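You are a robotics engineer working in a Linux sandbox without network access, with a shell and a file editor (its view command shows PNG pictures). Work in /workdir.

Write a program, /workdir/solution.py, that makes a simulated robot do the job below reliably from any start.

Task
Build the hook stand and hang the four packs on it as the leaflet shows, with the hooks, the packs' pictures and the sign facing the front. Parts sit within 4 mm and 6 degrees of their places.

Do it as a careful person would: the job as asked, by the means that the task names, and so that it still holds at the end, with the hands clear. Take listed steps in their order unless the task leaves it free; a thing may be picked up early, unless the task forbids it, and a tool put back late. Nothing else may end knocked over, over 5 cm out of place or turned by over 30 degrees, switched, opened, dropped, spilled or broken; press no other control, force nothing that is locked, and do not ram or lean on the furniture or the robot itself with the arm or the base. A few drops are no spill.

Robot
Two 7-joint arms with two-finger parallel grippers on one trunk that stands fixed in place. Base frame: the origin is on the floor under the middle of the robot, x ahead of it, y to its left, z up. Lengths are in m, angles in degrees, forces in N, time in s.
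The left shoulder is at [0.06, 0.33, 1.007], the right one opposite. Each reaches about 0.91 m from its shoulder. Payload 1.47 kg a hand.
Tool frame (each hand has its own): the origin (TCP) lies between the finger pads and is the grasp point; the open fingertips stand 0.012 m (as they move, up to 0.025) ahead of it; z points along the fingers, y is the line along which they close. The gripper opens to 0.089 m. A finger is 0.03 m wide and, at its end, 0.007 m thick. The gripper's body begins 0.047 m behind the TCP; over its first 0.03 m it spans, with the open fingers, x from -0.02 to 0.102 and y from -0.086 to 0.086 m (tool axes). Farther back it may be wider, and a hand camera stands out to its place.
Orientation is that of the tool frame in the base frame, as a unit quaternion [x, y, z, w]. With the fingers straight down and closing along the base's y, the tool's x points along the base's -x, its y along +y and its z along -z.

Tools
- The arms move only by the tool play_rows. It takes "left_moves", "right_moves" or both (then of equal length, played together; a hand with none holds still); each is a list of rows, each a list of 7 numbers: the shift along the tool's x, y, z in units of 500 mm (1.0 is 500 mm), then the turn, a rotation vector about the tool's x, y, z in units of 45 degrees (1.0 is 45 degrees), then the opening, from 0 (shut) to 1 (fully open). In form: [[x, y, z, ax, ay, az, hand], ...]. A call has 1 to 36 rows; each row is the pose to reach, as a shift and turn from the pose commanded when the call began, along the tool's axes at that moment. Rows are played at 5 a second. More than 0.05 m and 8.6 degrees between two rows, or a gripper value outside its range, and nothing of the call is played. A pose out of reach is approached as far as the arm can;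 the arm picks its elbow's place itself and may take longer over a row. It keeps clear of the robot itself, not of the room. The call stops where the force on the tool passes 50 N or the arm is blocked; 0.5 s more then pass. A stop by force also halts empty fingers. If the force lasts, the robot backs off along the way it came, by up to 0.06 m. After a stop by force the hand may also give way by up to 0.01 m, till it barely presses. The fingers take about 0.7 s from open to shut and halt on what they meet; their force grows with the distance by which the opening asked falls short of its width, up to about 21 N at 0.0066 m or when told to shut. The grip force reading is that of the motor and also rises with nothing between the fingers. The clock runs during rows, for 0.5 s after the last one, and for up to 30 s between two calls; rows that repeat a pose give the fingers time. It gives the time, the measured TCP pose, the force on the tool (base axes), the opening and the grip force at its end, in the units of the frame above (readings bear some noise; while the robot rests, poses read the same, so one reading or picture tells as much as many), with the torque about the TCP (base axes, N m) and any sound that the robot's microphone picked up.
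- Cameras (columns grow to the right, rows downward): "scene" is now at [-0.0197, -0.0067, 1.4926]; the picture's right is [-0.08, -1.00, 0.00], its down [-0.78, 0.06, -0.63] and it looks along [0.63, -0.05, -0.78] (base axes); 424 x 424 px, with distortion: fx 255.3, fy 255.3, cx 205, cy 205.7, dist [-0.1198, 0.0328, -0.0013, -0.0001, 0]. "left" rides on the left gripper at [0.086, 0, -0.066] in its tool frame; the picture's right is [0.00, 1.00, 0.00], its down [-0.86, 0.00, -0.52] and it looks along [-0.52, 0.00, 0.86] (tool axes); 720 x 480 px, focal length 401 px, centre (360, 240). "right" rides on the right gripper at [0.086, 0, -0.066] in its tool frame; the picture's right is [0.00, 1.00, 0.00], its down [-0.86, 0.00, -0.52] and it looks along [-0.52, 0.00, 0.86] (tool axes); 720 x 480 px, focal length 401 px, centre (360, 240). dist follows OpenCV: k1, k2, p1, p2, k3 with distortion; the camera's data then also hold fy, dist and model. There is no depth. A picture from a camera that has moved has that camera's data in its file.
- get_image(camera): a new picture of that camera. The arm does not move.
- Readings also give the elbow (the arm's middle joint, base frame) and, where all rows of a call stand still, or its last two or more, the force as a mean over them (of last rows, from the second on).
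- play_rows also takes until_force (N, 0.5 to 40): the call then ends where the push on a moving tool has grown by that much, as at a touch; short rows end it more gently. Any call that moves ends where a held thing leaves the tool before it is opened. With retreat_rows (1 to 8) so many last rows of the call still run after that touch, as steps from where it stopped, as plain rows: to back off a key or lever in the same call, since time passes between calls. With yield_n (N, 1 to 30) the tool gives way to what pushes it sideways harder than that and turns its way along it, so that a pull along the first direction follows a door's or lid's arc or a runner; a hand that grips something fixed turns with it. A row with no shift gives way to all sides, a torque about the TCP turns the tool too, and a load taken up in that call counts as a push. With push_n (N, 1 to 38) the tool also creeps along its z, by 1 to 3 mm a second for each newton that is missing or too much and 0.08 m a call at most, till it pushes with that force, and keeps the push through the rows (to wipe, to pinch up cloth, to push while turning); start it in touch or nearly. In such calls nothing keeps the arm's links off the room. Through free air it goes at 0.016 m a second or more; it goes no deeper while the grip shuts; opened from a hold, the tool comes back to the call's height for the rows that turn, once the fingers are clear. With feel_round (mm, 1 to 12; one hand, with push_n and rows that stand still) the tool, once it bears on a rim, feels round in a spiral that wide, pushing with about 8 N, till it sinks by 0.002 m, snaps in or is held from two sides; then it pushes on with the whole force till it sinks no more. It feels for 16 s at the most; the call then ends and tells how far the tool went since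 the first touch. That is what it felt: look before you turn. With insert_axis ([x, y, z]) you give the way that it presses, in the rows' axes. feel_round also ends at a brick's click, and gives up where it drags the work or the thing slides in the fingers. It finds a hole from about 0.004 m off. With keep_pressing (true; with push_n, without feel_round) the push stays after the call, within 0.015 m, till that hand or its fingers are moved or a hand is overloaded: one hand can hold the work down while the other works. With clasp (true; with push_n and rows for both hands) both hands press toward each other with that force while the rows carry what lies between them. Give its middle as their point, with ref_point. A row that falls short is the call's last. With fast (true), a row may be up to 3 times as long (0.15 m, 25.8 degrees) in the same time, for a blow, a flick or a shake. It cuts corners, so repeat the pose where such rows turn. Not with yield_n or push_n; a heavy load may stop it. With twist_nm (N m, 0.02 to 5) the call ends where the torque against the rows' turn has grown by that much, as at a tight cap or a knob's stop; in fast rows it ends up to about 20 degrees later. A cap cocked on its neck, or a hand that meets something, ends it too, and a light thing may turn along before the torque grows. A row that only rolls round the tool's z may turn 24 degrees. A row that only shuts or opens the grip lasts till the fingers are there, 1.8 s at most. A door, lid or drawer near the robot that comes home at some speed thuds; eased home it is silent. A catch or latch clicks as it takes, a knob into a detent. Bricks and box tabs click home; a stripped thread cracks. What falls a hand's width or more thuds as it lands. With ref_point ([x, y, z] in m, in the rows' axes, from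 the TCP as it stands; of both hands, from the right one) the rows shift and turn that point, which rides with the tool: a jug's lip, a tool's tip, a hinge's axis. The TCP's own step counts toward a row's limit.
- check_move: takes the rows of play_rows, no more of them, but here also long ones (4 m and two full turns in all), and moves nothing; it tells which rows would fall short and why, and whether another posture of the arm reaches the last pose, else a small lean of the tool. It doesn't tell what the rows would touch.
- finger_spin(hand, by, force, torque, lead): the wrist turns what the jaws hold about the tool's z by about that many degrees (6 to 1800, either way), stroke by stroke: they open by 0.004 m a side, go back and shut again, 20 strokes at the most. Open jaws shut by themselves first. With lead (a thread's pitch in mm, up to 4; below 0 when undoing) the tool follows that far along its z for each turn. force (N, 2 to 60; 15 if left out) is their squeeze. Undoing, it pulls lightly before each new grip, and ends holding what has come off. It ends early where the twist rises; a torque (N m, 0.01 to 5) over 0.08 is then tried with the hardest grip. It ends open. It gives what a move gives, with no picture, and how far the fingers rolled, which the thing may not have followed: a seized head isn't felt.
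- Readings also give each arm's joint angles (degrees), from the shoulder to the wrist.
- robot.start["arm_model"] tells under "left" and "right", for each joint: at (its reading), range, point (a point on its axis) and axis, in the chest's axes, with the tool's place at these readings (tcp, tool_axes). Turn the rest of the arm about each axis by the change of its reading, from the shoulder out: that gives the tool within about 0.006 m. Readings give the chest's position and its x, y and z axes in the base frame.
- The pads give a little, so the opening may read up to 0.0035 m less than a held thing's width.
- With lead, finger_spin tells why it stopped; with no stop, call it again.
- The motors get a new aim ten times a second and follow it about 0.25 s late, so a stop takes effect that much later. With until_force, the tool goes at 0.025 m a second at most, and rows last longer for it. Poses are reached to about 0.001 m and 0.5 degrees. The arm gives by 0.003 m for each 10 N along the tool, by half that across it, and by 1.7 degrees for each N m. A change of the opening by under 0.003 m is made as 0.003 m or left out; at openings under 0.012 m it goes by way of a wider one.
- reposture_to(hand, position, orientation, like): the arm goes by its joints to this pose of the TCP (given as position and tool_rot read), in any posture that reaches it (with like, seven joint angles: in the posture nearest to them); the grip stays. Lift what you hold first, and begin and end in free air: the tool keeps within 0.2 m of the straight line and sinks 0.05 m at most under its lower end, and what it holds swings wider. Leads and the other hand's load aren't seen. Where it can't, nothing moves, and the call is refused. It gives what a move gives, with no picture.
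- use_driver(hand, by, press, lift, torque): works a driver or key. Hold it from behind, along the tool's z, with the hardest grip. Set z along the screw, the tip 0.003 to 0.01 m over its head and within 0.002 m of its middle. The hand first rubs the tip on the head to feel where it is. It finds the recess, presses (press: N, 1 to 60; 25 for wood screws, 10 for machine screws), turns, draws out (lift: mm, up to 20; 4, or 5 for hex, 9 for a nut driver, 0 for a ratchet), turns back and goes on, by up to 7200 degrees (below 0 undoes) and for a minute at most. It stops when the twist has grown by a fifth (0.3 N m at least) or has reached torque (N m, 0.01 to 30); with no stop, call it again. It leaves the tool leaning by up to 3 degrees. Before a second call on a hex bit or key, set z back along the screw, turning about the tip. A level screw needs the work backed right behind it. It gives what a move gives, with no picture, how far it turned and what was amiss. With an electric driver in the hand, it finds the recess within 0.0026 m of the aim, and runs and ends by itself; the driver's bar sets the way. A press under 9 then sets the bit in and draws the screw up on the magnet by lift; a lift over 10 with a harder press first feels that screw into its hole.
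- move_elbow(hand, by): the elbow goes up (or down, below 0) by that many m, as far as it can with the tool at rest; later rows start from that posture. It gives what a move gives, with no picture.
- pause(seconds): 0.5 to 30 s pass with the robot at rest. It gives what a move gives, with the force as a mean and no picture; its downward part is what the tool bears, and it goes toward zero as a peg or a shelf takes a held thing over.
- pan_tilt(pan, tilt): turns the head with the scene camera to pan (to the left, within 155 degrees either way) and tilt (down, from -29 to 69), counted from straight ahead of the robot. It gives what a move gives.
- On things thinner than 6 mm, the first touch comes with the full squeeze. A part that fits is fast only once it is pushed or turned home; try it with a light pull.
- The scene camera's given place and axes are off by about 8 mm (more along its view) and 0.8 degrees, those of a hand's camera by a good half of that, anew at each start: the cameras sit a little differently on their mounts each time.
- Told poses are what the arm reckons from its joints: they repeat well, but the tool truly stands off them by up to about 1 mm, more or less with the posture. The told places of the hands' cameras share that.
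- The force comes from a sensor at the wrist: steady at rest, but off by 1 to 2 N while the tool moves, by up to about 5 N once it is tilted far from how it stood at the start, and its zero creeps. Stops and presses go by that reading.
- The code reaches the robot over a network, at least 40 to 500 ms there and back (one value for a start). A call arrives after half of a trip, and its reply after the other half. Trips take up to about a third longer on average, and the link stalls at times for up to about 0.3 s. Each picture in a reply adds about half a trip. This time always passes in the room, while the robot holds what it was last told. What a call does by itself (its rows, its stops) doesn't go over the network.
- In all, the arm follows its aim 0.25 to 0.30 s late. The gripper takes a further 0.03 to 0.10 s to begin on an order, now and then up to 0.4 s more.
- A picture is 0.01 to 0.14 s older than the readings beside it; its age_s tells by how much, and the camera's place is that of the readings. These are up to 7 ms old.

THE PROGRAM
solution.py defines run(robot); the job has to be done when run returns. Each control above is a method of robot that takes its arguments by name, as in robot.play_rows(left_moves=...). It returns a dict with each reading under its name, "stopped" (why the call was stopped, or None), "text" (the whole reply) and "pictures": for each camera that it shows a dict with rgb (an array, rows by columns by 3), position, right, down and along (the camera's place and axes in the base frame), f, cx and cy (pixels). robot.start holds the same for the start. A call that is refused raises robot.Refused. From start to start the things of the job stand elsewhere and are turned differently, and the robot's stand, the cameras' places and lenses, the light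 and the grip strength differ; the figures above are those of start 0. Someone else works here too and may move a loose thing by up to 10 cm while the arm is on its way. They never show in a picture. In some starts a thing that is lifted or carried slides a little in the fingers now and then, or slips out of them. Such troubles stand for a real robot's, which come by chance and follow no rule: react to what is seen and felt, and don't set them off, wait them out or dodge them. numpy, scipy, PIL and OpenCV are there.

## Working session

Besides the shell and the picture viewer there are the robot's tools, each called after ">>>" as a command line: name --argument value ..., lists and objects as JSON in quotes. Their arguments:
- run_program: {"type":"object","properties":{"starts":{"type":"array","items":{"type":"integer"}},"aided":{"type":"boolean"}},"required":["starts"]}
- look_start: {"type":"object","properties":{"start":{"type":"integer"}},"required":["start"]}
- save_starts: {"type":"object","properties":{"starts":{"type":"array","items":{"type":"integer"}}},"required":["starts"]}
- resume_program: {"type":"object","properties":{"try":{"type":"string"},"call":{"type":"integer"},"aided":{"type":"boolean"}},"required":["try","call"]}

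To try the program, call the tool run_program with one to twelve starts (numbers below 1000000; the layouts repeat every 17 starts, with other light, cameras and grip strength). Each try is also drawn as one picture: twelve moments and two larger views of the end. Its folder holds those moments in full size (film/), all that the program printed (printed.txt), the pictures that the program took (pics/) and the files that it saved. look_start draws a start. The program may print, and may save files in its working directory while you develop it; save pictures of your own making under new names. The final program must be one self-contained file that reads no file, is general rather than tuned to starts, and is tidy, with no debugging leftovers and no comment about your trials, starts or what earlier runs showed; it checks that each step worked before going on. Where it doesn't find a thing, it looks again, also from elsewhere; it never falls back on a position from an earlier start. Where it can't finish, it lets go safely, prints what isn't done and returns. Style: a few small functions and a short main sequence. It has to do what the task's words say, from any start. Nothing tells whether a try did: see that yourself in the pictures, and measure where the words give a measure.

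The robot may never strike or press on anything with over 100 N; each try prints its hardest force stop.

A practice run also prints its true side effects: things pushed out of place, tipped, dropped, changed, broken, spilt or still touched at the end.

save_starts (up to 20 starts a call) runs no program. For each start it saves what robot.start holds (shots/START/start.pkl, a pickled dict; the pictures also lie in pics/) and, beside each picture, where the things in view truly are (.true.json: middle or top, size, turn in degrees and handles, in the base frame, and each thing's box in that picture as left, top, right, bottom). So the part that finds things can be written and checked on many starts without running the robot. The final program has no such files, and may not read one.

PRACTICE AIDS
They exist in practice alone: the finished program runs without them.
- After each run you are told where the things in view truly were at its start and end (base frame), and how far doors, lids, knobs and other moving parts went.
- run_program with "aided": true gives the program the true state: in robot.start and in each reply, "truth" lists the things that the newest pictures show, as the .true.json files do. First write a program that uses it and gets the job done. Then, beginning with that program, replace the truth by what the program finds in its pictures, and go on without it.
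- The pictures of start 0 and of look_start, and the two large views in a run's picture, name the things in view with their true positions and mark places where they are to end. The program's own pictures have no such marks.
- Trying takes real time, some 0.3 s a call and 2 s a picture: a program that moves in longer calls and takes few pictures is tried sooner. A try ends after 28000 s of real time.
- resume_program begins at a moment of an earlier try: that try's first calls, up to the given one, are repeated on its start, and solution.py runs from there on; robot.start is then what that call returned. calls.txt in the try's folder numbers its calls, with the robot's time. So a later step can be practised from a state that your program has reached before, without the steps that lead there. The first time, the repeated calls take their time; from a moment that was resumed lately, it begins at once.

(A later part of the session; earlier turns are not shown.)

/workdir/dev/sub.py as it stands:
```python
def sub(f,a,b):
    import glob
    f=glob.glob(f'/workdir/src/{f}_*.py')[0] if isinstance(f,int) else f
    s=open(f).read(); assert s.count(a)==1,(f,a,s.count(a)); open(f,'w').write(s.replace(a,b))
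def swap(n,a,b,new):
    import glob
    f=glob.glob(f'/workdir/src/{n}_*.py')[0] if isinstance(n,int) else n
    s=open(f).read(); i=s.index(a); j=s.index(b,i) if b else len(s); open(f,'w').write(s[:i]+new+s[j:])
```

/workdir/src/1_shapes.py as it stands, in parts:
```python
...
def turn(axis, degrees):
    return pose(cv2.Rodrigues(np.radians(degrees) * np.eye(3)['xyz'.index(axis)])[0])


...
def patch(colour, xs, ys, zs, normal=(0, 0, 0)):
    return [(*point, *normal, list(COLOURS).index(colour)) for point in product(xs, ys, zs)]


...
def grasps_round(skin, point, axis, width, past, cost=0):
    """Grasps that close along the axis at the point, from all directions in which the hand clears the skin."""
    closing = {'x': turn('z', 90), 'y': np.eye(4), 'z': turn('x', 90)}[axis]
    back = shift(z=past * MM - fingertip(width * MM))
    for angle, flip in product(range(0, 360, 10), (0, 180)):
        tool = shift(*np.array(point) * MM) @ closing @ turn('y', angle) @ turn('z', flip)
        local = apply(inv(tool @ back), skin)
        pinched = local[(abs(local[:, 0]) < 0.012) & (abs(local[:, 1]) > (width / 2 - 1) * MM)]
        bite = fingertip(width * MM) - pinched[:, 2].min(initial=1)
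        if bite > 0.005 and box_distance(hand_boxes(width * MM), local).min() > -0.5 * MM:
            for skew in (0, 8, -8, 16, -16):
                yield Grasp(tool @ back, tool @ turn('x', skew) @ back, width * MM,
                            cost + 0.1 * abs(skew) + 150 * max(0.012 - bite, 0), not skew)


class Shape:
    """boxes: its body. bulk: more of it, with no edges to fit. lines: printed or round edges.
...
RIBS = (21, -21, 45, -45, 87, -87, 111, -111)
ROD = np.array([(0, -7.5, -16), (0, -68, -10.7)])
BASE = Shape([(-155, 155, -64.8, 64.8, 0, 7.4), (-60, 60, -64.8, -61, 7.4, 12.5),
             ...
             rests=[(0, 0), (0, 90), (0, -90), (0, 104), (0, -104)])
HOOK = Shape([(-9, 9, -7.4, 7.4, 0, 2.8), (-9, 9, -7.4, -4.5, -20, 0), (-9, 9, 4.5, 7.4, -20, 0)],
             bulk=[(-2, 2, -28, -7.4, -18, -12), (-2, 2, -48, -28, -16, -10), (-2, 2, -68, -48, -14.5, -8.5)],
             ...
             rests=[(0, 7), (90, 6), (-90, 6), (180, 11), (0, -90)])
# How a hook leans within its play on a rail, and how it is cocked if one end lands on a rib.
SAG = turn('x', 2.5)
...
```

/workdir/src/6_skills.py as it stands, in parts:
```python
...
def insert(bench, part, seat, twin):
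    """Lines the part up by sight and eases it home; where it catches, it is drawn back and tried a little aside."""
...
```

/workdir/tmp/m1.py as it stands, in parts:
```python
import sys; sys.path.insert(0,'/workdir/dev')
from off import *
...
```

```bash
cd /workdir && cat src/4_bench.py src/5_survey.py
```

```text
FOREARM = as_boxes([(-60, 360, -95, 95, -60, 60)])
WRIST = as_boxes([(-55, 55, -55, 55, -300, -190)])
LEVERS = np.array([0.7, 0.6, 0.5, 0.4, 0.3, 0.3, 0.2])
NOTHING = np.zeros((0, 3))
SPARE = 0.014
TIGHT = 0.0015

Plan = namedtuple('Plan', 'cost arm grasp seat twin')


def gap(boxes, frame, points=NOTHING):
    """How far the boxes, placed at frame, are from the points and the table, up to 5 cm."""
    local = apply(inv(frame), points)
    for axis in (2, 1, 0):
        local = local[(local[:, axis] > boxes[:, axis].min() - 0.05) & (local[:, axis] < boxes[:, axis].max() + 0.05)]
    lowest = (boxes * frame[2, :3, None]).min(2).sum(1).min() + frame[2, 3]
    return min(lowest - TABLE, box_distance(boxes, local).min(initial=0.05))


def hand_fits(tools, width, points=NOTHING):
    """Whether the hand, shut or just open, can come along these tool poses to the last one, and leave it backward."""
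    opened, last = hand_boxes(width + SPARE), tools[-1]
    return (last[2, 2] < 0.1 and gap(hand_boxes(width), last) > TIGHT
            and all(gap(opened, tool, points) > TIGHT for tool in (*tools[::-1], last @ shift(z=-STAND_OFF / 2)))
            and gap(opened, last @ shift(z=-STAND_OFF), points) > 0.008)


def limb(arm, joints):
    """The boxes of the wrist and the forearm, so posed, each set with its frame."""
    tool, places, axes = arm.forward(joints)
    along = axes[4] * arm.outward
    return [(WRIST, tool), (FOREARM, pose(np.c_[along, axes[5], np.cross(along, axes[5])], places[4]))]


def can_work(arm, tools, width, points):
    """Whether the hand and the arm fit along these tool poses and reach them in one posture."""
    if not hand_fits(tools, width, points):
        return False
    joints = None
    for tool in (tools[-1] @ shift(z=-STAND_OFF), *tools):
        before, joints = joints, arm.solve(tool)
        if joints is None or (before is not None and abs(joints - before).max() > 0.8):
            return False
        if min(gap(boxes, frame, points) for boxes, frame in limb(arm, joints)) < 0.012:
            return False
    return True


class Bench:
    """The arms and the things, and how an arm gets about among them."""

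    def __init__(self, robot):
        self.arms = Arm(robot, 'left'), Arm(robot, 'right')
        self.leaflet, self.base, self.board = Part('leaflet', LEAFLET), Part('base', BASE), Part('board', BOARD)
        self.bar, self.sign = Part('cross bar', BAR), Part('sign', SIGN)
        self.posts = [Part(f'post {k + 1}', POST) for k in range(2)]
        self.hooks = [Part(f'hook {k + 1}', HOOK) for k in range(4)]
        self.packs = [Part(f'{colour} pack', pack_shape(colour)) for colour in PACKS]
        self.todo = [*self.posts, self.bar, *self.hooks, *self.packs, self.sign]
        self.parts = [self.base, self.board, *self.todo, self.leaflet]
        self.just_located = False

    def other(self, arm):
        return self.arms[arm is self.arms[0]]

    def load(self, arm):
        return [part for part in self.parts if part.holder is arm]

    def stand(self):
        """The base and what it bears."""
        return [part for part in self.parts if self.base in (part, part.support)]

    def nearer(self, point):
        """The free arm that is nearer to the point."""
        return min(self.arms, key=lambda arm: norm(arm.points[0] - point) + 9 * len(self.load(arm)))

    def skins(self, *but):
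        """Points on all things that are not in a hand."""
        return np.vstack([NOTHING] + [apply(part.world, part.shape.skin) for part in self.parts
                                      if part.pose is not None and not part.holder and part not in but])

    def solids(self, arm, joints):
        """The boxes of the arm, so posed, and of its load, each set with its frame."""
        (_, tool), _ = links = limb(arm, joints)
        loads = [(part.shape.boxes, tool @ part.pose) for part in self.load(arm)]
        return [(hand_boxes(arm.width), tool), *links, *loads]

    def obstacles(self, arm):
        """Points on all things and, with room to spare, round the other arm."""
        other = self.other(arm)
        return np.vstack([self.skins()] + [apply(frame, box_skin(box + (-0.04, 0.04), 0.025))
                                           for boxes, frame in self.solids(other, other.joints) for box in boxes])

    def room(self, arm, joints, points):
        return min(gap(boxes, frame, points) for boxes, frame in self.solids(arm, joints))

    def is_clear(self, arm, points, margin, start, end):
        """Whether a swing keeps the margin from the points, or is nearer only while it leaves or nears a tight end."""
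        length = abs(end - start) @ LEVERS + 1e-6
        first, last = (self.room(arm, joints, points) - 0.003 for joints in (start, end))
        done = 0
        while done < length:
            room = self.room(arm, start + (end - start) * done / length, points)
            if room < min(margin, first + 0.05 * done, last + 0.05 * (length - done)):
                return False
            done += max(room, 0.008)
        return True

    def route(self, arm, joints):
        """Postures that lead to the given one. Ways grow up and back from both ends till two can be joined."""
        points, random = self.obstacles(arm), np.random.default_rng(0)
        outs, ins = [[arm.joints]], [[joints]]
        for count in range(300):
            margin = np.interp(count, (40, 150), (0.025, 0.012))
            is_clear = partial(self.is_clear, arm, points, margin)
            if is_clear(outs[-1][-1], ins[-1][-1]):
                path = outs[-1] + ins[-1][::-1]
                for k in range(len(path) - 2, 0, -1):
                    if is_clear(path[k - 1], path[k + 1]):
                        del path[k]
                return path[1:]
            for ways in (outs, ins):
                tools = np.array([arm.forward(way[-1])[0] for way in ways])
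                toward = random.normal(tools[0, :3, 3] + (-0.05, 0, 0.25), min(0.02 * count, 0.3)) - tools[:, :3, 3]
                k = norm(toward, axis=1).argmin()
                via = arm.solve(shift(*0.05 * toward[k] / norm(toward[k])) @ tools[k], ways[k][-1])
                if via is not None and self.room(arm, via, points) > 0.6 * margin and is_clear(ways[k][-1], via):
                    ways.append(ways[k] + [via])
        raise Trouble(f'the {arm.side} arm has no clear way')

    def go(self, arm, goal):
        joints = arm.solve(goal)
        if joints is None:
            raise Trouble(f'the {arm.side} arm does not reach')
        if not arm.is_at(goal):
            for posture in self.route(arm, joints):
                arm.swing(posture)

    def park(self, arm):
        self.go(arm, arm.rest)

    def make_way(self, arm):
        if not self.load(self.other(arm)):
            self.park(self.other(arm))

    def travel(self, arm, goal):
        self.make_way(arm)
        self.go(arm, goal)

    def on_table(self, points, margin=0.03):
        """Which points are within the table, which stands in front of the leaflet."""
        local = apply(inv(self.leaflet.pose), points)
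        return (abs(local[..., 0]) < 0.69 - margin) & (abs(local[..., 1] + 0.255) < 0.355 - margin)

    def plan(self, part, seats):
        """The handiest way to carry the part to one of the seats, which are all level alike; None if there is none."""
        start, points = part.world, self.skins(part)
        arms = [part.holder] if part.holder else self.arms
        grasps = [part.grasp._replace(tool=inv(part.pose))] if part.holder else [
            grasp for grasp in part.shape.grasps if (grasp.is_square or not part.support)
            and hand_fits([start @ grasp.entry], grasp.width) and hand_fits([seats[0].at(0) @ grasp.tool], grasp.width)]
        if not grasps:
            return None
        tools, entries, _, costs, _ = map(np.array, zip(*grasps))
        goals = list(product(seats, part.shape.twins))
        picks, puts = start @ entries, np.array([seat.at(0) @ twin @ tools for seat, twin in goals])
        hovers = np.array([seat.at(seat.hover) @ twin @ tools for seat, twin in goals])
        costs = costs + [[seat.cost] for seat, _ in goals] - 0.04 * (picks[..., :3, 0] * puts[..., :3, 0]).sum(-1)
        totals = np.array([costs + arm.strain(picks) * (not part.holder)
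                           + np.maximum(arm.strain(hovers), arm.strain(puts)) for arm in arms])

        @lru_cache(maxsize=None)
        def can_pick(a, g):
            return part.holder or can_work(arms[a], [part.freed @ entries[g], picks[g]], grasps[g].width, points)

        for _ in range(4000):
            a, s, g = np.unravel_index(totals.argmin(), totals.shape)
            if totals[a, s, g] > HOPELESS:
                break
            if not can_pick(a, g):
                totals[a, :, g] = np.inf
            elif can_work(arms[a], [hovers[s, g], puts[s, g]], grasps[g].width - 0.004, points):
                return Plan(totals[a, s, g], arms[a], grasps[g], *goals[s])
            totals[a, s, g] = np.inf
        return None

    def inspect(self, arm, point, distance, suits=lambda sight: True):
        """A picture of the point from the handiest line of sight that suits; None if the camera gets to none."""
        self.make_way(arm)
        points, options = self.obstacles(arm), []
        aim = apply(arm.mount, distance * np.array([0, -0.1, 1]))
        for yaw, pitch in product(range(0, 360, 20), (-20, 0, 20, 40)):
            tool = aimed(point, yaw, pitch) @ shift(*-aim)
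            if suits((point - (tool @ arm.mount)[:3, 3]) / distance):
                options.append((arm.strain(tool) + 0.002 * apart(tool, arm.tool)[1], tool))
        for _, tool in sorted(options, key=lambda option: option[0]):
            joints = arm.solve(tool)
            if joints is not None and self.room(arm, joints, points) > 0.025:
                self.travel(arm, tool)
                return arm.look(self.parts)
        return None

    def look_about(self, arm, point, distance, steep=0.0):
        """Pictures of the point, each from another side."""
        sights = []
        while view := self.inspect(arm, point, distance, lambda sight: sight[2] < -steep and all(
                norm(sight - before) > 0.6 for before in sights)):
            sights.append((point - view.camera[:3, 3]) / distance)
            yield view


# ---------------------------------------------------------------- finding the things

SEEN, SURE = 0.45, 0.6
LOOKOUTS = (((0.40, 0.22, 1.12), 10, 0), ((0.50, 0.04, 1.05), 90, 0),
            ((0.64, 0.12, 1.05), 180, -25), ((0.55, 0.25, 1.05), -90, 0))


def look_round(bench, arm, aside=0.0):
    """Pictures from above all things, on the arm's side of the table."""
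    views = []
    for (x, y, z), yaw, pitch in LOOKOUTS:
        bench.travel(arm, aimed((x, (y + aside) * arm.outward, z), yaw * arm.outward, pitch))
        views.append(arm.look(bench.parts))
    return views


def find_upright(part, views, together=True):
    """Searches the pictures for a thing that stands on the table, those with most of its colour first."""
    best = 0, None
    for view in sorted(views, key=lambda view: -view.colours[int(part.shape.spots[0, 6])].sum()):
        others = [other for other in views if together and other is not view]
        score = search(part, [*others, view], [shift(z=TABLE)], around((0.62, 0), (0.35, 0.75)))
        best = max(best, (score, part.pose), key=lambda found: found[0])
        if score > SURE:
            break
    part.pose = best[1]
    return best[0] > SEEN


def survey(bench):
    """Finds all things, and how each camera sits on its hand."""
    views, slack = [], {}
    for arm in bench.arms:
        views += look_round(bench, arm)
        arm.grey = np.median(views[-2].image[:300], axis=(0, 1))
        own = {Part('pads', PADS, np.eye(4), arm): FIXED, arm: MOUNTED}
        fit(own, views[-4:], (35, 25, 12, 6, 3))
        slack.update(own)
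    slack.update(dict.fromkeys(views, SWAYING))
    for part in (bench.base, bench.board, bench.sign, bench.bar, *bench.packs):
        if not find_upright(part, views, part is not bench.base):
            views += [view for arm in bench.arms for view in look_round(bench, arm, 0.2)]
            if not find_upright(part, views[-8:], False):
                raise Lost(f'the {part.name} is not to be seen')
        slack[part] = ON_TABLE
        if part is bench.base:
            fit(slack, views, FAR)
    fit({**slack, **dict.fromkeys(views, SWAYING)}, views)
    stock = [shift(x, 0.06, 0.012) for x in (0.045, -0.045)] \
        + [shift(x, -0.015, 0.05) @ SAG for x in (0.072, 0.024, -0.024, -0.072)]
    for part, place in zip(bench.posts + bench.hooks, stock):
        part.pose, part.support = place, bench.board


def find_leaflet(bench, arm):
    for y in (-0.1, 0.1, -0.3):
        bench.travel(arm, aimed((0.52, y, 1.08), 5, 40))
        view = arm.look(bench.parts)
        if search(bench.leaflet, [view], [shift(z=TABLE) @ turn('z', -90)], around((0.95, y), (0.25, 0.4)), 12) > 0.5:
            return view
        bench.leaflet.pose = None
    raise Lost('the leaflet is not to be seen')


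def read_leaflet(bench):
    """The packs from left to right, as the leaflet's view from above shows them."""
    arm, leaflet = bench.arms[1], bench.leaflet
    first = find_leaflet(bench, arm)
    marks = MM * np.array([[on_leaflet(152.5 + 0.3 * seat + right, up) for right in range(-7, 8) for up in range(-92, -81)]
                           for seat in SEATS])
    for distance in (0.3, 0.38):
        bench.travel(arm, aimed(apply(leaflet.pose, marks.mean((0, 1))), 5, 35) @ shift(*-apply(arm.mount, np.array([0, 0, distance]))))
        view = arm.look(bench.parts)
        fit({leaflet: ON_TABLE}, [first, view], (12, 8, 5, 3))
        rows, columns, _ = view.lookup(apply(view.carrier(leaflet) @ leaflet.pose, marks))
        shares = np.array([view.colours[int(pack.shape.spots[0, 6]), rows, columns].mean(1) for pack in bench.packs])
        order = max(permutations(range(4)), key=lambda order: shares[order, range(4)].sum())
        if (shares[order, range(4)] > 0.05).sum() >= 3:
            return [bench.packs[k] for k in order]
    raise Trouble('the leaflet cannot be read')


def refit(part, views):
    """Brings the pose of a part at rest up to date; tells whether the pictures show it there.

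    A larger correction has to be borne out by a good share of its edges.
    """
    before = part.pose
    tight, loose = (SEATED, SEATED) if part.support else (UNMOVED, ON_TABLE)
    trials = (tight, NEAR, 0, SURE), (loose, NEAR, 0.12, SURE), (loose, FAR, 0.12, SURE), (tight, NEAR, 0, SEEN)
    for slack, radii, share, enough in trials if views else ():
        fit({part: slack}, views, radii)
        if agreement(part, views, share) > enough:
            return True
        part.pose = before
    return False


def slips(part, directions):
    """Poses of a held part after it has slid between the pads in one of the directions, or turned between them."""
    slides = [shift(*way * direction @ part.holder.tool[:3, :3] * (1, 0, 1))
              for way, direction in product(np.arange(0, 0.03, 0.002), directions)]
    turns = [nudge(np.radians([0, 0, 0, 0, angle, 0]), about) for angle in (2, -2, 4, -4, 7, -7, 10, -10, 14, -14)
             for about in (pivot(part), apply(part.pose, part.shape.middle))]
    return (slides + turns) @ part.pose


def track(part, views, directions):
    """Brings the pose of a held part up to date, taking a slip only on good evidence; tells whether it is seen."""
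    before = part.pose
    share = 0.8 * sum(len(view.model_edges(part, view.parts)[0]) for view in views) / len(part.shape.edges)
    best = best_fit(part, views, GRIPPED if views[0].arm is part.holder else SLID, [before]), part.pose
    if best[0] < 0.85:
        best = max(best, (best_fit(part, views, SLID, [before], share), part.pose), key=itemgetter(0))
    while best[0] < 0.85 and (score := best_fit(part, views, SLID, slips(part, directions), share)) > best[0] + 0.1:
        best = score, part.pose
    part.pose = best[1] if best[0] > SEEN else before
    return best[0] > SEEN


def close_views(bench, part):
    """Two near pictures of the part, from different sides."""
    views = islice(bench.look_about(bench.nearer(part.middle), part.middle, 0.15 + 0.6 * part.shape.size), 2)
    return [aligned(view, [other for other in others(part, view) if not other.holder and other.support is not part])
            for view in views]


def check_perch(bench, hook, views):
    """Sees whether the hook has landed on a rib, with more pictures unless the given ones rule it out."""
    seated = hook.pose
    in_doubt = agreement(hook, views) < best_fit(hook, views, SEATED, seated @ PERCHES) + 0.05
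    hook.pose = seated
    if in_doubt:
        best_fit(hook, views + close_views(bench, hook), SEATED, [seated, *seated @ PERCHES])


def look_closely(bench, part, starts):
    """How well near pictures show the part at one of the poses, or lying about there."""
    views = close_views(bench, part)
    if not views:
        return 0
    near, rests = part.middle, part.shape.rests
    found = [(best_fit(part, views, FALLEN if len(rests) > 1 else ON_TABLE, starts, 0.5), part.pose)]
    if found[0][0] < 0.8 and near[2] < TABLE + 0.12:
        found.append((search(part, views[::-1], rests, around(near, 0.03 + part.shape.size / 2)), part.pose))
    score, part.pose = max(found, key=itemgetter(0))
    for borne in bench.parts:
        if borne.support is part and score > SEEN:
            refit(borne, views)
    return score


def wide_views(bench, near):
    """Pictures of the table round a place, each thrice over, and then of all of it."""
    arm = bench.nearer(near)
    for view in islice(bench.look_about(arm, np.array([*near[:2], TABLE]), 0.42, 0.8), 2):
        yield from [view] * 3
    for arm, aside in product((arm, bench.other(arm)), (0, 0.2)):
        yield from look_round(bench, arm, aside)


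def locate(bench, part):
    """Finds the part again: about where it was or just below, else nearby, else anywhere on the table."""
    def untried(places):
        return bench.on_table(places, 0) & (sum(around(place, 0.05)(places) for place in tried[-3:]) == 0)

    before, support, near, tried = part.world, part.support, part.middle, []
    height = apply(before, part.shape.skin)[:, 2].min() - TABLE
    starts = [shift(z=-fall) @ before for fall in np.arange(0, np.clip(height, MM, 0.08), 0.003)]
    if support:
        starts += between(before @ inv(part.freed) @ before, part.freed, 0.003)
    if support and part.shape is HOOK:
        starts += list(before @ PERCHES)
    for arm in bench.arms:
        if not bench.load(arm):
            arm.grip(OPEN)
    part.settle(before)
    best = look_closely(bench, part, starts), part.pose
    views = islice(wide_views(bench, near), 2 if best[0] > SEEN else None)
    while best[0] < SURE and (view := next(views, None)):
        if search(part, [view], part.shape.rests, untried) > 0.35:
            tried.append(apply(part.pose, part.shape.spots[0, :3]))
            if (score := look_closely(bench, part, [part.pose])) > best[0] + 0.05:
                best = score, part.pose
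    part.pose = best[1]
    if best[0] < SEEN:
        part.settle(before, support)
        raise Lost(f'the {part.name} is not to be seen')
```

```bash
cd /workdir && cat src/6_skills.py src/7_stand.py
```

```text
# ---------------------------------------------------------------- taking and putting

class Seat:
    """Where a part goes. where() gives the pose in which to let go of it, from its supports as last seen.

    out: the way till it is free of them. raised: how much higher it travels along that way.
    press: how far to push it down beyond. engaged: how near it has to be before it is let go. All these in mm.
    sag: how it settles then.
    """

    def __init__(self, where, out, supports=(), hover=25, raised=0, press=2, engaged=4, sag=np.eye(4), cost=0):
        self.where, self.supports, self.sag, self.cost = where, supports, sag, cost
        self.axis, self.raised, self.pressed = np.array(out) / norm(out), shift(z=raised * MM), shift(z=-press * MM)
        self.depth, self.hover, self.engaged = norm(out) * MM, (norm(out) + hover) * MM, engaged * MM

    def at(self, out):
        return self.raised @ self.where() @ shift(*self.axis * out)

    def holds(self, part, within):
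        return not part.holder and np.less(part.misfit(self.where() @ self.sag), (within, 2000 * within)).all()


def on_table(where, cost=0):
    return Seat(lambda: where, (0, 0, 15), press=1.5, cost=cost)


def has_hold(arm, grasp):
    return -0.002 < arm.width - grasp.width < 0.003


def reach_for(bench, arm, part, grasp):
    """Shuts the fingers on the part, after a look at whether it is still there."""
    arm.grip(grasp.width + SPARE)
    bench.travel(arm, part.world @ grasp.entry @ shift(z=-STAND_OFF))
    if not refit(part, [arm.look(bench.parts)]):
        raise Trouble(f'the {part.name} is not where it was')
    if part.shape is HOOK and part.support:
        part.pose = part.pose @ inv(SAG)  # Gripped as it leans, it would bind on its rail.
    arm.slide(part.world @ grasp.entry @ shift(z=0.01 - STAND_OFF))
    if arm.slide(part.world @ grasp.entry, until_force=5):
        arm.grip(grasp.width - part.shape.squeeze)
    if not has_hold(arm, grasp):
        arm.grip(grasp.width + SPARE)
        arm.back_off()
        raise Trouble(f'the fingers did not get hold of the {part.name}')


def take(bench, arm, part, grasp):
    reach_for(bench, arm, part, grasp)
    before, support, gripped = part.world, part.support, arm.aim
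    lift, off = part.freed @ inv(before), inv(arm.tool) @ before @ grasp.entry
    part.pose = shift(off[0, 3], 0, off[2, 3]) @ turn('y', np.degrees(rotvec(off)[1])) @ inv(grasp.tool)
    part.holder, part.grasp, part.support = arm, grasp, None
    arm.slide(lift @ gripped, until_force=10)
    check_hold(part)
    if support and part.shape is HOOK and arm.weigh() > 1.3:
        arm.slide(gripped, until_force=6)
        let_go(arm, part)
        part.settle(before, support)
        raise Trouble(f'the {part.name} sticks on its rail')


def check_hold(part):
    if not has_hold(part.holder, part.grasp):
        raise Trouble(f'the {part.name} has slipped out of the fingers')


def confirm(bench, view):
    """Objects if the picture should show the stand plainly and does not, unless closer looks have just found it."""
    hits = [hit for part in bench.stand() for hit in edge_hits(part, view)]
    if not bench.just_located and len(hits) > 80 and np.mean(hits) < 0.4:
        raise Trouble('the stand is not where it was')


def side_view(bench, part, seat):
    """A picture of the held part and the stand by the other hand's camera, in a list; empty if there is none."""
    arm, closing = bench.other(part.holder), part.holder.tool[:3, 1]
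    view = None if arm.is_at(arm.rest) else arm.look(bench.parts)
    for distance in (0.34, 0.42, 0.5):
        view = view or bench.inspect(arm, apply(seat.at(seat.depth), part.shape.middle), distance,
                                     lambda sight: abs(sight @ closing) > 0.5)
    return [aligned(view, bench.stand())] if view else []


def watch(bench, part, seat, pushed=False):
    """Sees where the seat is and how the part sits in the fingers, where a push may also have shifted it."""
    own = [part.holder.look(bench.parts)]
    check_hold(part)
    for support in seat.supports:
        refit(support, own)
    side = side_view(bench, part, seat) if part.shape.is_long and seat.supports else []
    for view in own + side if seat.supports and not pushed else ():
        confirm(bench, view)
    return track(part, side + own * (part.shape is POST) or own, [DOWN] + [seat.where()[:3, :3] @ seat.axis] * pushed)


def let_go(arm, part):
    part.settle(part.world)
    arm.grip(arm.width + 0.011)
    arm.back_off()


def insert(bench, part, seat, twin):
    """Lines the part up by sight and eases it home; where it catches, it is drawn back and tried a little aside."""
    def tool(where, aside=(0, 0)):
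        return where @ shift(*aside) @ twin @ inv(part.pose)

    arm = part.holder
    for aside in 0.8 * MM * np.array([(0, 0), (0, 0), (0, 1), (0, -1), (1, 0), (-1, 0)]):
        for out in (0.004, 0.002):
            if not watch(bench, part, seat):
                raise Trouble(f'the {part.name} has slid too far in the fingers')
            arm.slide(tool(seat.at(seat.depth + out), aside), until_force=8)
        home = tool(seat.at(0), aside)
        play({arm: between(arm.aim, home, 0.003) + between(home, tool(seat.pressed @ seat.where(), aside), 0.003)},
             until_force=5)
        watch(bench, part, seat, pushed=True)
        if part.misfit(seat.where())[0] < seat.engaged:
            return
        arm.slide(tool(seat.at(seat.depth + 0.01)), until_force=10)
    raise Trouble(f'the {part.name} does not go home')


def carry(bench, part, plan):
    """Takes the part, unless it is held already, puts it on the plan's seat and sees where it came to rest."""
    _, arm, grasp, seat, twin = plan
    if not part.holder:
        for post in (post for post in bench.posts if post in seat.supports):
            refit(post, list(islice(bench.look_about(arm, apply(post.world, np.array([0, 0, 0.19])), 0.17), 2)))
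        take(bench, arm, part, grasp)
    bench.travel(arm, seat.at(seat.hover) @ twin @ inv(part.pose))
    if seat.supports:
        try:
            insert(bench, part, seat, twin)
        except Trouble:
            if has_hold(arm, grasp):
                arm.slide(seat.at(seat.hover) @ twin @ inv(part.pose), until_force=10)
            raise
    else:
        if not part.shape.is_long:
            watch(bench, part, seat)
        arm.slide(seat.pressed @ seat.where() @ twin @ inv(part.pose), step=0.003, until_force=4)
        check_hold(part)
    let_go(arm, part)
    part.settle(seat.where() @ seat.sag @ twin, bench.base if seat.supports else None)
    views = [arm.look(bench.parts)]
    if not refit(part, views):
        locate(bench, part)
    elif part.shape is HOOK and seat.supports:
        check_perch(bench, part, views)


def free_places(bench, part, rest, keep_out):
    """Poses in which the part can rest clear of all else on the table, and how clear."""
    points = np.vstack([bench.skins(part, bench.leaflet), *keep_out])[:, :2]
    taken = cKDTree(np.unique(np.round(points / 0.008), axis=0) * 0.008)
    middle = bench.leaflet.pose[:2, 3] - apply(rest, part.shape.middle)[:2]
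    places = np.array([shift(*middle + spot) @ turn('z', yaw) @ rest for yaw in range(0, 360, 30)
                       for spot in product(np.arange(-0.58, -0.19, 0.025), np.arange(-0.64, 0.65, 0.04))])
    skin = part.shape.skin[::1 + len(part.shape.skin) // 100]
    skins = skin @ places[:, :3, :3].transpose(0, 2, 1) + places[:, None, :3, 3]
    clear = taken.query(skins[..., :2])[0].min(1) * bench.on_table(skins).all(1)
    return places[clear > 0.04], clear[clear > 0.04]


def onward_costs(bench, part, seat, grasps):
    """By rest, arm and grasp: the cost of getting the part to its seat, setting it down on the way where need be."""
    points, way = bench.skins(part), np.array([seat.at(seat.hover), seat.at(0)])
    held = np.array([[min((arm.strain(way[1] @ twin @ grasp.tool) for twin in part.shape.twins
                           if can_work(arm, way @ twin @ grasp.tool, grasp.width - 0.004, points)), default=np.inf)
                      for grasp in grasps] for arm in bench.arms])
    usable = np.array([[grasp.cost + lean(rest @ grasp.tool) if hand_fits([rest @ grasp.tool], grasp.width) else np.inf
                        for grasp in grasps] for rest in part.shape.rests])
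    for _ in part.shape.rests:
        lying = (usable + held.min(0)).min(1, keepdims=True)
        held = np.minimum(held, 1 + (usable + lying).min(0))
    return usable[:, None] + held


def relay(bench, part, seat, keep_out=()):
    """A plan to set the part down on the table, so turned that it is easiest to take on to its seat."""
    grasps = [grasp for grasp in part.shape.grasps if grasp.is_square]
    best = np.inf, None
    for rest, onward in sorted(zip(part.shape.rests, onward_costs(bench, part, seat, grasps)), key=lambda pair: pair[1].min()):
        places, clear = free_places(bench, part, rest, keep_out)
        if 2 * onward.min() < best[0] and len(places):
            handiest = np.argwhere(onward < onward.min() + 1.5)
            costs = np.min([onward[a, g] + bench.arms[a].strain(places @ grasps[g].tool) for a, g in handiest], 0)
            costs += onward.min() + norm(places[:, :3, 3] - part.middle, axis=1) + 8 * np.maximum(0.09 - clear, 0)
            plan = bench.plan(part, [on_table(places[k], costs[k] - costs.min()) for k in np.argsort(costs)[:500]])
            if plan and plan.cost + costs.min() < best[0]:
                best = plan.cost + costs.min(), plan
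    if not best[1]:
        raise Trouble(f'no grasp takes the {part.name} toward its place')
    return best[1]


def recover(bench, part):
    """Takes stock after a trouble: the part may have been dropped, and it or the base may have been moved."""
    arm = part.holder
    if arm and not has_hold(arm, part.grasp):
        part.settle(part.world)
        arm.back_off()
    elif arm:
        bench.park(bench.other(arm))
        bench.park(arm)
    for thing in dict.fromkeys((part.support or bench.base, part)):
        if not thing.holder:
            locate(bench, thing)


def persist(bench, part, attempt):
    """Repeats attempt(count) till it tells of success."""
    troubled = False
    for count in range(12):
        try:
            if troubled:
                recover(bench, part)
            bench.just_located = troubled
            if attempt(count):
                return
            troubled = False
        except Trouble as trouble:
            print(f'Trying again: {trouble}.')
            troubled = True
    raise Trouble(f'the {part.name} could not be put in its place')


def place(bench, part, seat):
    """Gets the part to its seat; the more often it is seen there, the more of a misfit is put down to the cameras."""
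    limits = chain((3, 3.5, 4, 5), repeat(6))

    def attempt(count):
        if not part.holder and part.misfit(seat.at(0))[0] < 0.035:
            part.settle(part.world, bench.base)
            if seat.holds(part, next(limits) * MM):
                return True
        direct = not (part.holder and count % 3 == 2) and bench.plan(part, [seat])
        carry(bench, part, direct or relay(bench, part, seat))
        return False

    persist(bench, part, attempt)


# ---------------------------------------------------------------- bringing the base within reach

def heading(direction):
    return turn('z', np.degrees(np.arctan2(direction[1], direction[0])))


def towed(start, x, goal):
    """The base's poses while its socket at x is drawn straight to the goal and its other end trails."""
    socket, tail = np.array([x, 0.03, 0]), np.array([-x, 0, 0])
    way = [start]
    for point in np.linspace(apply(start, socket), (*goal[:2], TABLE), 9)[1:]:
        way.append(shift(*point) @ heading(point - apply(way[-1], tail)) @ heading(socket - tail).T @ shift(*-socket))
    return way


def outer_reaches(bench):
    """For the stand's outer posts, hooks and packs: each arm's cost of fetching it, and the choice of tool poses."""
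    reaches = []
    for part, x, y, z, handover in ((bench.posts[0], 135, 30, 60, 3), (bench.hooks[0], 99, 30, 220, 3),
                                    (bench.packs[0], 99, -55, 90, 0.7)):
        fetches = [(arm, handover * (arm is not bench.nearer(part.middle))) for arm in bench.arms]
        tools = [grasp.tool for grasp in part.shape.grasps
                 if not grasp.cost and not (part.shape.hangs and grasp.tool[1, 2] < -0.1)]
        reaches += [(fetches, shift(side * x * MM, y * MM, z * MM) @ tools) for side in (1, -1)]
    return reaches


def remoteness(reaches, where):
    """How hard it is to build on the base there, or a little farther off."""
    return sum(min(cost + arm.strain(shift(x=0.02) @ where @ tools).min() for arm, cost in fetches) ** 2
               for fetches, tools in reaches)


def tow_grasp(bench, x, way, points):
    options = [(arm.strain(way[0] @ grasp.tool) + arm.strain(way[-1] @ grasp.tool), arm, grasp)
               for arm, grasp in product(bench.arms, BASE.grasps)
               if grasp.tool[0, 3] * x > 0 and grasp.tool[2, 2] < -0.6 and not grasp.cost]
    for _, arm, grasp in sorted(options, key=itemgetter(0))[:12]:
        if all(can_work(arm, way[::step] @ grasp.tool, grasp.width, points) for step in (2, -2)):
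            return arm, grasp
    return None


def tow_plans(start):
    """Ways to walk the base to other places by one socket after the other; each leg is a socket's x and a way."""
    for back, aside, yaw, x in product(np.arange(0, 0.26, 0.03), np.arange(-0.12, 0.13, 0.04),
                                       (0, 20, -20, 40, -40), (0.135, -0.135)):
        goal = shift(-back, aside) @ start @ turn('z', yaw)
        first, second = apply(goal, np.array([(x, 0.03, 0), (-x, 0.03, 0)]))
        halfway = (first + apply(start, np.array([x, 0.03, 0]))) / 2
        for targets in ([first], [first, second], [halfway, second, first]):
            legs = []
            for socket, target in zip((x, -x, x), targets):
                legs.append((socket, towed(legs[-1][1][-1] if legs else start, socket, target)))
            yield legs


def in_the_way(part, legs, margin):
    points = apply(part.pose, part.shape.skin[::5]) * (1, 1, 0) + (0, 0, TABLE)
    gaps = [box_distance(BASE.boxes[:1], apply(inv(where), points)).min() for _, way in legs for where in way[::2]]
    return min(gaps) < min(0.02, gaps[0] - 0.003) or gaps[-1] < margin


def plan_towing(bench):
    """The legs that bring the base within reach with least ado, and the things to be set aside for them."""
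    reaches = outer_reaches(bench)
    best = remoteness(reaches, bench.base.pose) - 0.3, [], []
    plans = [(remoteness(reaches, legs[-1][1][-1]) + sum(0.15 + apart(way[0], way[-1])[0] for _, way in legs), legs)
             for legs in (tow_plans(bench.base.pose) if best[0] > 0.2 else ())]
    for cost, legs in sorted(plans, key=itemgetter(0)):
        if cost >= best[0]:
            break
        if bench.on_table(apply(legs[-1][1][-1], BASE.skin)).all() and not in_the_way(bench.board, legs, 0.03):
            things = [part for part in (bench.sign, bench.bar, *bench.packs) if in_the_way(part, legs, 0.04)]
            points = bench.skins(bench.base, *things)
            if cost + 0.4 * len(things) < best[0] and all(tow_grasp(bench, *leg, points) for leg in legs):
                best = cost + 0.4 * len(things), legs, things
    return best[1:]


def tow(bench, x, goal):
    base = bench.base
    hold = tow_grasp(bench, x, towed(base.pose, x, goal), bench.skins(base))
    if not hold:
        raise Trouble('no hand gets at the socket')
    arm, grasp = hold
    reach_for(bench, arm, base, grasp)
    held = inv(base.pose) @ arm.aim
    way = towed(base.pose, x, goal) @ held
    play({arm: [tool for a, b in zip(way, way[1:]) for tool in between(a, b, 0.01)][:36]}, until_force=25)
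    reached = arm.tool @ inv(held)
    base.pose = shift(*reached[:2, 3], TABLE) @ heading(reached[:3, 0])
    let_go(arm, base)
    locate(bench, base)


def set_aside(bench, part, legs):
    swept = [apply(where, BASE.skin) for _, way in legs for where in way[::2]]

    def attempt(_):
        if part.holder or in_the_way(part, legs, 0.03):
            carry(bench, part, relay(bench, part, on_table(legs[-1][1][-1] @ shift(0, 0.03, 0.2)), swept))
        return not in_the_way(part, legs, 0.03)

    persist(bench, part, attempt)


def bring_base(bench):
    """Draws the base nearer if the arms could not build on it where it is."""
    def attempt(count):
        legs, things = plan_towing(bench)
        for part in things:
            set_aside(bench, part, legs)
        for x, way in legs:
            tow(bench, x, apply(way[-1], np.array([x, 0.03, 0])))
        return not legs or count > 2

    persist(bench, bench.base, attempt)


# ---------------------------------------------------------------- the job

def in_socket(bench, x):
    return Seat(lambda: bench.base.pose @ shift(x, 0.03, 0.008), (0, 0, 42), [bench.base], engaged=25)


def on_pins(bench, height):
    """The sleeves are drawn forward as they sink, which leaves the packs' weight less play to tip them."""
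    def where():
        a, b = sorted((apply(post.pose, np.array([0, 0, 0.2])) for post in bench.posts), key=itemgetter(0))
        return bench.base.pose @ shift(*(a + b)[:2] / 2, height * MM) @ heading(b - a) @ shift(y=-0.8 * MM)
    return Seat(where, (0, 0.8, 210 - height), bench.posts, hover=35)


def on_bar(bench, x):
    def where():
        bar = max(bench.bar.pose @ BAR.twins, key=lambda bar: bar[0, 0])
        return bench.base.pose @ shift(*apply(bar, np.array([x, 0, 21]) * MM)) @ heading(bar[:3, 0])
    return Seat(where, (0, 0, 20), [bench.base, bench.bar], sag=SAG)


def on_hook(bench, hook):
    def where():
        x, _, z = apply(hook.pose, ROD.mean(0) * MM)
        return bench.base.pose @ shift(x, -0.007, z - 0.089)
    return Seat(where, (0, -33, 1.3), [bench.base, hook], raised=3.5, press=-1)


def build(bench, parts, seats):
    """One step of the leaflet: each part to its seat, the handiest first."""
    todo = dict(zip(parts, seats))
    while todo:
        plans = {part: bench.plan(part, [seat]) for part, seat in todo.items()}
        part = min(plans, key=lambda part: plans[part].cost if plans[part] else np.inf)
        place(bench, part, todo.pop(part))
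        bench.todo.remove(part)


def set_down(bench, part):
    """Lowers a held part onto a free place, however it sits in the fingers, and lets go."""
    arm = part.holder
    rest = max(part.shape.rests, key=lambda rest: rest[2, :3] @ part.world[2, :3])
    places, clear = free_places(bench, part, rest, ())
    tools = shift(z=0.06) @ places @ inv(part.pose)
    bench.travel(arm, tools[np.argmin(arm.strain(tools) - 20 * np.minimum(clear, 0.12))])
    arm.slide(shift(z=-0.08) @ arm.aim, step=0.003, until_force=4)
    let_go(arm, part)


def stand_clear(bench):
    """Sets down whatever is still held and takes the hands away."""
    steps = [partial(set_down, bench, part) for part in bench.parts if part.holder]
    for step in steps + [partial(bench.park, arm) for arm in bench.arms]:
        try:
            step()
        except Trouble as trouble:
            print(f'The hands may not be clear: {trouble}.')


def run(robot):
    bench = Bench(robot)
    try:
        survey(bench)
        packs = read_leaflet(bench)
        bring_base(bench)
        build(bench, bench.posts, [in_socket(bench, x) for x in (0.135, -0.135)])
        build(bench, [bench.bar], [on_pins(bench, 168)])
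        build(bench, bench.hooks, [on_bar(bench, x) for x in SEATS])
        build(bench, packs, [on_hook(bench, hook) for hook in bench.hooks])
        build(bench, [bench.sign], [on_pins(bench, 190)])
    except (Trouble, Lost, robot.Refused) as trouble:
        print(f'Stopped: {trouble}. Not done: {", ".join(part.name for part in bench.todo)}.')
    stand_clear(bench)
```

```bash
cd /workdir && cat dev/mk.sh dev/dry.sh dev/dry.py; cat tmp/w1.py; cat dev/sub.py
```

```text
cd /workdir && cat src/[1-9]*.py dev/wrap.py > solution.py && python3 -c "import solution"
cd /workdir; rm -f tmp/a.png tmp/dd*; echo "$@" | tr ' ' '\n' | OMP_NUM_THREADS=1 xargs -P2 -I{} sh -c 'python3 dev/dry.py {} > tmp/dd{} 2>&1'
for i in "$@"; do cat tmp/dd$i; done
python3 -c "
import cv2,sys,numpy as np
T=[cv2.imread(f'tmp/dry{i}.png') for i in sys.argv[1:]]; w=2 if len(T)<5 else 3
while len(T)%w: T.append(T[0]*0)
cv2.imwrite('tmp/a.png',np.vstack([np.hstack(T[i:i+w]) for i in range(0,len(T),w)]))" "$@"
import pickle,sys,time,glob,os
exec(''.join(open(f).read() for f in sorted(glob.glob('/workdir/src/[1-9]*.py'))))
np.set_printoptions(suppress=True,precision=0,linewidth=200)
N={'base':'stand base','board':'parts board','cross bar':'cross bar','sign':'offer sign','red pack':'hair tie pack','green pack':'dental floss pack','yellow pack':'plaster pack','purple pack':'lip balm pack','leaflet':'leaflet'}
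def truth(i):
    if i<9:
        T={t['name']:t for r in pickle.load(open(f'/workdir/runs/007_start{i}/survey.pkl','rb')) for t in r['truth']}
    else:
        d=[d for d in sorted(glob.glob(f'/workdir/runs/*_start{i}')) if glob.glob(d+'/v0*.pkl')][0]
        T={t['name']:t for f in sorted(glob.glob(d+'/v*.pkl'))[:10] for t in pickle.load(open(f,'rb'))['truth']}
    return {k:shift(*T[v]['centre'][:2],TABLE)@turn('z',T[v]['yaw']) for k,v in N.items()}
class R: Refused=ValueError
LOG=[]
def swing(s,q): s.joints=q; s.tool=s.aim=s.forward(q)[0]; LOG.append('.')
Arm.swing=swing
def play(goals,**o):
    for a,g in goals.items():
        q=a.solve(g[-1],a.joints)
        if q is None: LOG.append('UNREACH')
        else: a.joints=q
        a.tool=a.aim=g[-1]; a.width=max(a.opening,W[0])
    return True
W=[0]
Arm.look=lambda s,p:type('V',(),dict(camera=s.tool@s.mount))
Arm.weigh=lambda s:0; is_perched=lambda *a:False
confirm=refit=track=locate=lambda *a,**k:True; fit=lambda *a:0; search=lambda *a,**k:1; six=terr=lambda *a:''
_reach=reach_for
def reach_for(b,a,p,g):
    W[0]=g.width; T=p.world@g.entry; LOG.append(' %s:%s%.0f'%(p.name.split()[0][:4],a.side[0],np.degrees(np.arccos(min(-T[2,2],1))))+('@%.0f'%(g.tool[0,3]*1000) if p.shape in(BAR,SIGN) else '')); _reach(b,a,p,g)
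_sv=side_view
def side_view(*a):
    r=_sv(*a); LOG.append('s' if r else 'NOSIDE'); return r
_pt=plan_towing
def plan_towing(b):
    l,t=_pt(b); LOG.append(' TOW%.1f'%remoteness(outer_reaches(b),b.base.pose)); return l,t
_route=Bench.route
def route(b,a,q):
    try: return _route(b,a,q)
    except Trouble:
        P=b.obstacles(a); _p('NOWAY',np.degrees(a.joints),np.degrees(q),a.tool[:3,3]*1000,a.forward(q)[0][:3,3]*1000,[[round(gap(*s,P)*1000) for s in b.solids(a,j)] for j in (a.joints,q)]); raise
Bench.route=route
def survey(b):
    B[:]=[b]
    for p in b.parts: p.pose=TR.get(p.name)
    for p,T in zip(b.posts+b.hooks,[shift(x,.06,.012) for x in(.045,-.045)]+[shift(x,-.015,.05)@turn('x',2) for x in(.072,.024,-.024,-.072)]): p.pose,p.support=T,b.board
    B.append(outer_reaches(b))
read_leaflet=lambda b:[b.packs[k] for k in(0,2,1,3)]
B=[]; _p=print
def print(*a):
    if 'rying' in a[0] and os.environ.get('STOP','1')=='1': raise ValueError(a[0])
    if 'TOWED' not in a[0]: _p(*a)
def draw(b,i):
    im=np.full((300,560,3),235,'u1'); L=b.leaflet.pose[:3,3]; px=lambda P:np.int32(np.c_[280-(P[:,1]-L[1])*400,290-(P[:,0]-.3)*400])
    cv2.polylines(im,[px(np.array([(L[0]-.61,L[1]-.7),(L[0]-.61,L[1]+.7)])),px(np.array([(L[0],L[1]-.31),(L[0]-.12,L[1]-.31),(L[0]-.12,L[1]+.31),(L[0],L[1]+.31)]))],False,(0,0,0))
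    for a in b.arms: cv2.circle(im,tuple(map(int,px(a.points[:1])[0])),int(.68*400),(200,200,200))
    C=dict(base=(160,130,0),board=(70,130,200),cross=(0,0,0),sign=(0,180,255),red=(0,0,255),green=(0,160,0),yellow=(0,220,220),purple=(200,0,140),post=(90,90,90),hook=(90,90,90))
    for p in b.parts[:-1]:
        c=C[p.name.split()[0]]
        for u in px(apply(p.world,p.shape.skin)): cv2.circle(im,tuple(map(int,u)),1,c,-1)
    for p in [p for p in b.parts[:-1] if p.name in TR]: cv2.polylines(im,[cv2.convexHull(px(apply(TR[p.name],p.shape.skin)))],True,C[p.name.split()[0]])
    cv2.putText(im,str(i),(5,20),0,.7,(0,0,0),2); cv2.imwrite(f'/workdir/tmp/dry{i}.png',im)
if __name__=='__main__':
  for i in map(int,sys.argv[1:]):
    r=R(); r.start=pickle.load(open(f'/workdir/shots/{i}/start.pkl','rb')); TR=truth(i); t=time.time(); LOG.clear()
    try: run(r)
    except Exception as e: LOG.append(' FAIL '+repr(e))
    _p(i,''.join(LOG),'%.0fs'%(time.time()-t),'remote %.3f'%remoteness(B[1],B[0].base.pose),flush=True)
    draw(B[0],i)
import sys; sys.path.insert(0,'dev')
from off import *
b,v=state('025_start37/',368); p=b.hooks[1]; pts=b.skins(p); T=p.world
print('in base',apply(inv(b.base.pose),p.middle)*1000,(inv(b.base.pose)@T)[:3,:3],'origin',(inv(b.base.pose)@T)[:3,3]*1000)
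G0=[g for g in p.shape.grasps if hand_fits([T@g.entry],g.width)]; G1=[g for g in G0 if hand_fits([T@g.entry],g.width,pts)]; G2=[g for g in G1 if hand_fits([p.freed@g.entry,T@g.entry],g.width,pts)]
G3=[(a,g) for g in G2 for a in b.arms if can_work(a,[p.freed@g.entry,T@g.entry],g.width,pts)]
print(len(G0),len(G1),len(G2),len(G3))
for G in (G0,G1,G2): print(sorted({(round(g.width*1000),int(round(np.degrees(np.arccos(-(T@g.tool)[2,2])),-1))) for g in G}))
for g in G2[:10]: print((inv(b.base.pose)@T@g.entry)[:3,2],[a.solve(T@g.entry) is not None for a in b.arms])
def sub(f,a,b):
    import glob
    f=glob.glob(f'/workdir/src/{f}_*.py')[0] if isinstance(f,int) else f
    s=open(f).read(); assert s.count(a)==1,(f,a,s.count(a)); open(f,'w').write(s.replace(a,b))
def swap(n,a,b,new):
    import glob
    f=glob.glob(f'/workdir/src/{n}_*.py')[0] if isinstance(n,int) else n
    s=open(f).read(); i=s.index(a); j=s.index(b,i) if b else len(s); open(f,'w').write(s[:i]+new+s[j:])
```

```bash
cd /workdir && cp -r src tmp/src_v6 && cat > tmp/e.py <<'EOF'
import sys; sys.path.insert(0,'/workdir/dev')
from sub import *
sub(1,"ROD = np.array([(0, -7.5, -16), (0, -68, -10.7)])","ROD = np.array([(0, -7.5, -17.2), (0, -68, -11.6)])")
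sub(1,"""    closing = {'x': turn('z', 90), 'y': np.eye(4), 'z': turn('x', 90)}[axis]
""","""    closing = {'x': turn('z', 90), 'y': np.eye(4), 'z': turn('x', 90), 'across rod': turn('x', 84.7)}[axis]
""")
swap(1,"HOOK = Shape(","# How a hook leans",'''HOOK = Shape([(-9, 9, -7.3, 7.3, 0, 2.8), (-9, 9, -7.3, -4.5, -20, 0), (-9, 9, 4.5, 7.3, -20, 0)],
             bulk=[(-2, 2, y - 5, y + 5, z - 2, z + 2) for _, y, z in np.linspace(*ROD, 13)[1::2]],
             lines=[(*ROD, 2), (*ROD, -2)], spots=patch('mirror', [0], [0], [-5]),
             grips=[((0, 0, -4), 'y', 15, 7), *(((x, 0, z), 'y', 15, 0, 0.7) for x in (-6.5, 0, 6.5) for z in (-4, -10)),
                    *(((0, y, z), 'x', 18, 0, 0.7) for y in (-8, -2, 4) for z in (-4, -9, -14)),
                    *(((x, 0, -8.6), 'z', 22.8, 0, 1.2) for x in (-5, 0, 5)),
                    *((point, axis, 4, 4, 2) for point in np.linspace(*ROD, 7)[3::2] for axis in ('x', 'across rod'))],
             rests=[(0, 7), (90, 6), (-90, 6), (180, 11), (0, -90)])
''')
sub(6 if False else 7,"z - 0.089)","z - 0.088)")
EOF
python3 tmp/e.py && sh dev/mk.sh && cat dev/off.py | head -60 && OMP_NUM_THREADS=1 timeout 300 python3 tmp/w1.py
```

```text
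import pickle,sys,time,re,glob
sys.path.insert(0,'/workdir')
import solution as S
from solution import *
class R: pass
def rundir(run): return f'/workdir/runs/{run[:-1]}' if run[-1]=='/' else sorted(glob.glob(f'/workdir/runs/{run}*'))[0]
def state(run,n):
    d=rundir(run); i=int(re.search(r'start(\d+)',d).group(1))
    r=R(); r.start=pickle.load(open(f'/workdir/shots/{i%17}/start.pkl','rb')); b=Bench(r)
    return b,view(b,run,n)
def view(b,run,n,poses=True):
    d=rundir(run)
    D=pickle.load(open(f'{d}/v{n:03d}.pkl','rb')); A={a.side:a for a in b.arms}; P={p.name:p for p in b.parts}
    a=A[D['side']]; a.width,a.mount,a.told_mount,a.grey=D['width'],D['mount'],D['told_mount'],D['grey']
    if poses:
        for name,T,h,s in D['parts']: P[name].pose,P[name].holder,P[name].support=T,A.get(h),P.get(s)
    v=View(a,D['picture'],b.parts); a.tool=a.aim=v.tool; v.n=n; S.TRUTH[:]=D['truth']; q=a.solve(a.tool)
    if q is not None: a.joints=q
    return v
def hits(v,p,box,s=3):
    im=cv2.resize(np.uint8(v.image)[...,::-1],None,fx=s,fy=s,interpolation=cv2.INTER_CUBIC); P,Nn=v.model_edges(p,v.parts)
    ok=abs(v.edge_offsets(P,Nn,2.5))<np.maximum(1.3,.5*MM*v.focal/P[:,2]); U=v.pixels(P)
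    for u,o in zip(U,ok): cv2.circle(im,tuple(int(round(a)) for a in (u+.5)*s-.5),2,(0,255,0) if o else (0,0,255),-1)
    c=(U.min(0)+U.max(0))/2*s
    return cv2.getRectSubPix(im,box,tuple(c))[::-1,::-1]
in base [114.1  -7.2  14.7] [[ 0.  -0.2 -1. ]
 [-0.1  1.  -0.2]
 [ 1.   0.1  0. ]] origin [99.3 20.5 17.4]
552 2 0 0
[(4, 0), (4, 10), (4, 20), (4, 30), (4, 40), (15, 10), (15, 20), (15, 30), (15, 40), (15, 50), (15, 60), (15, 70), (23, 0), (23, 10), (23, 20), (23, 30), (23, 40), (23, 50), (23, 60), (23, 70)]
[(15, 40)]
[]
```

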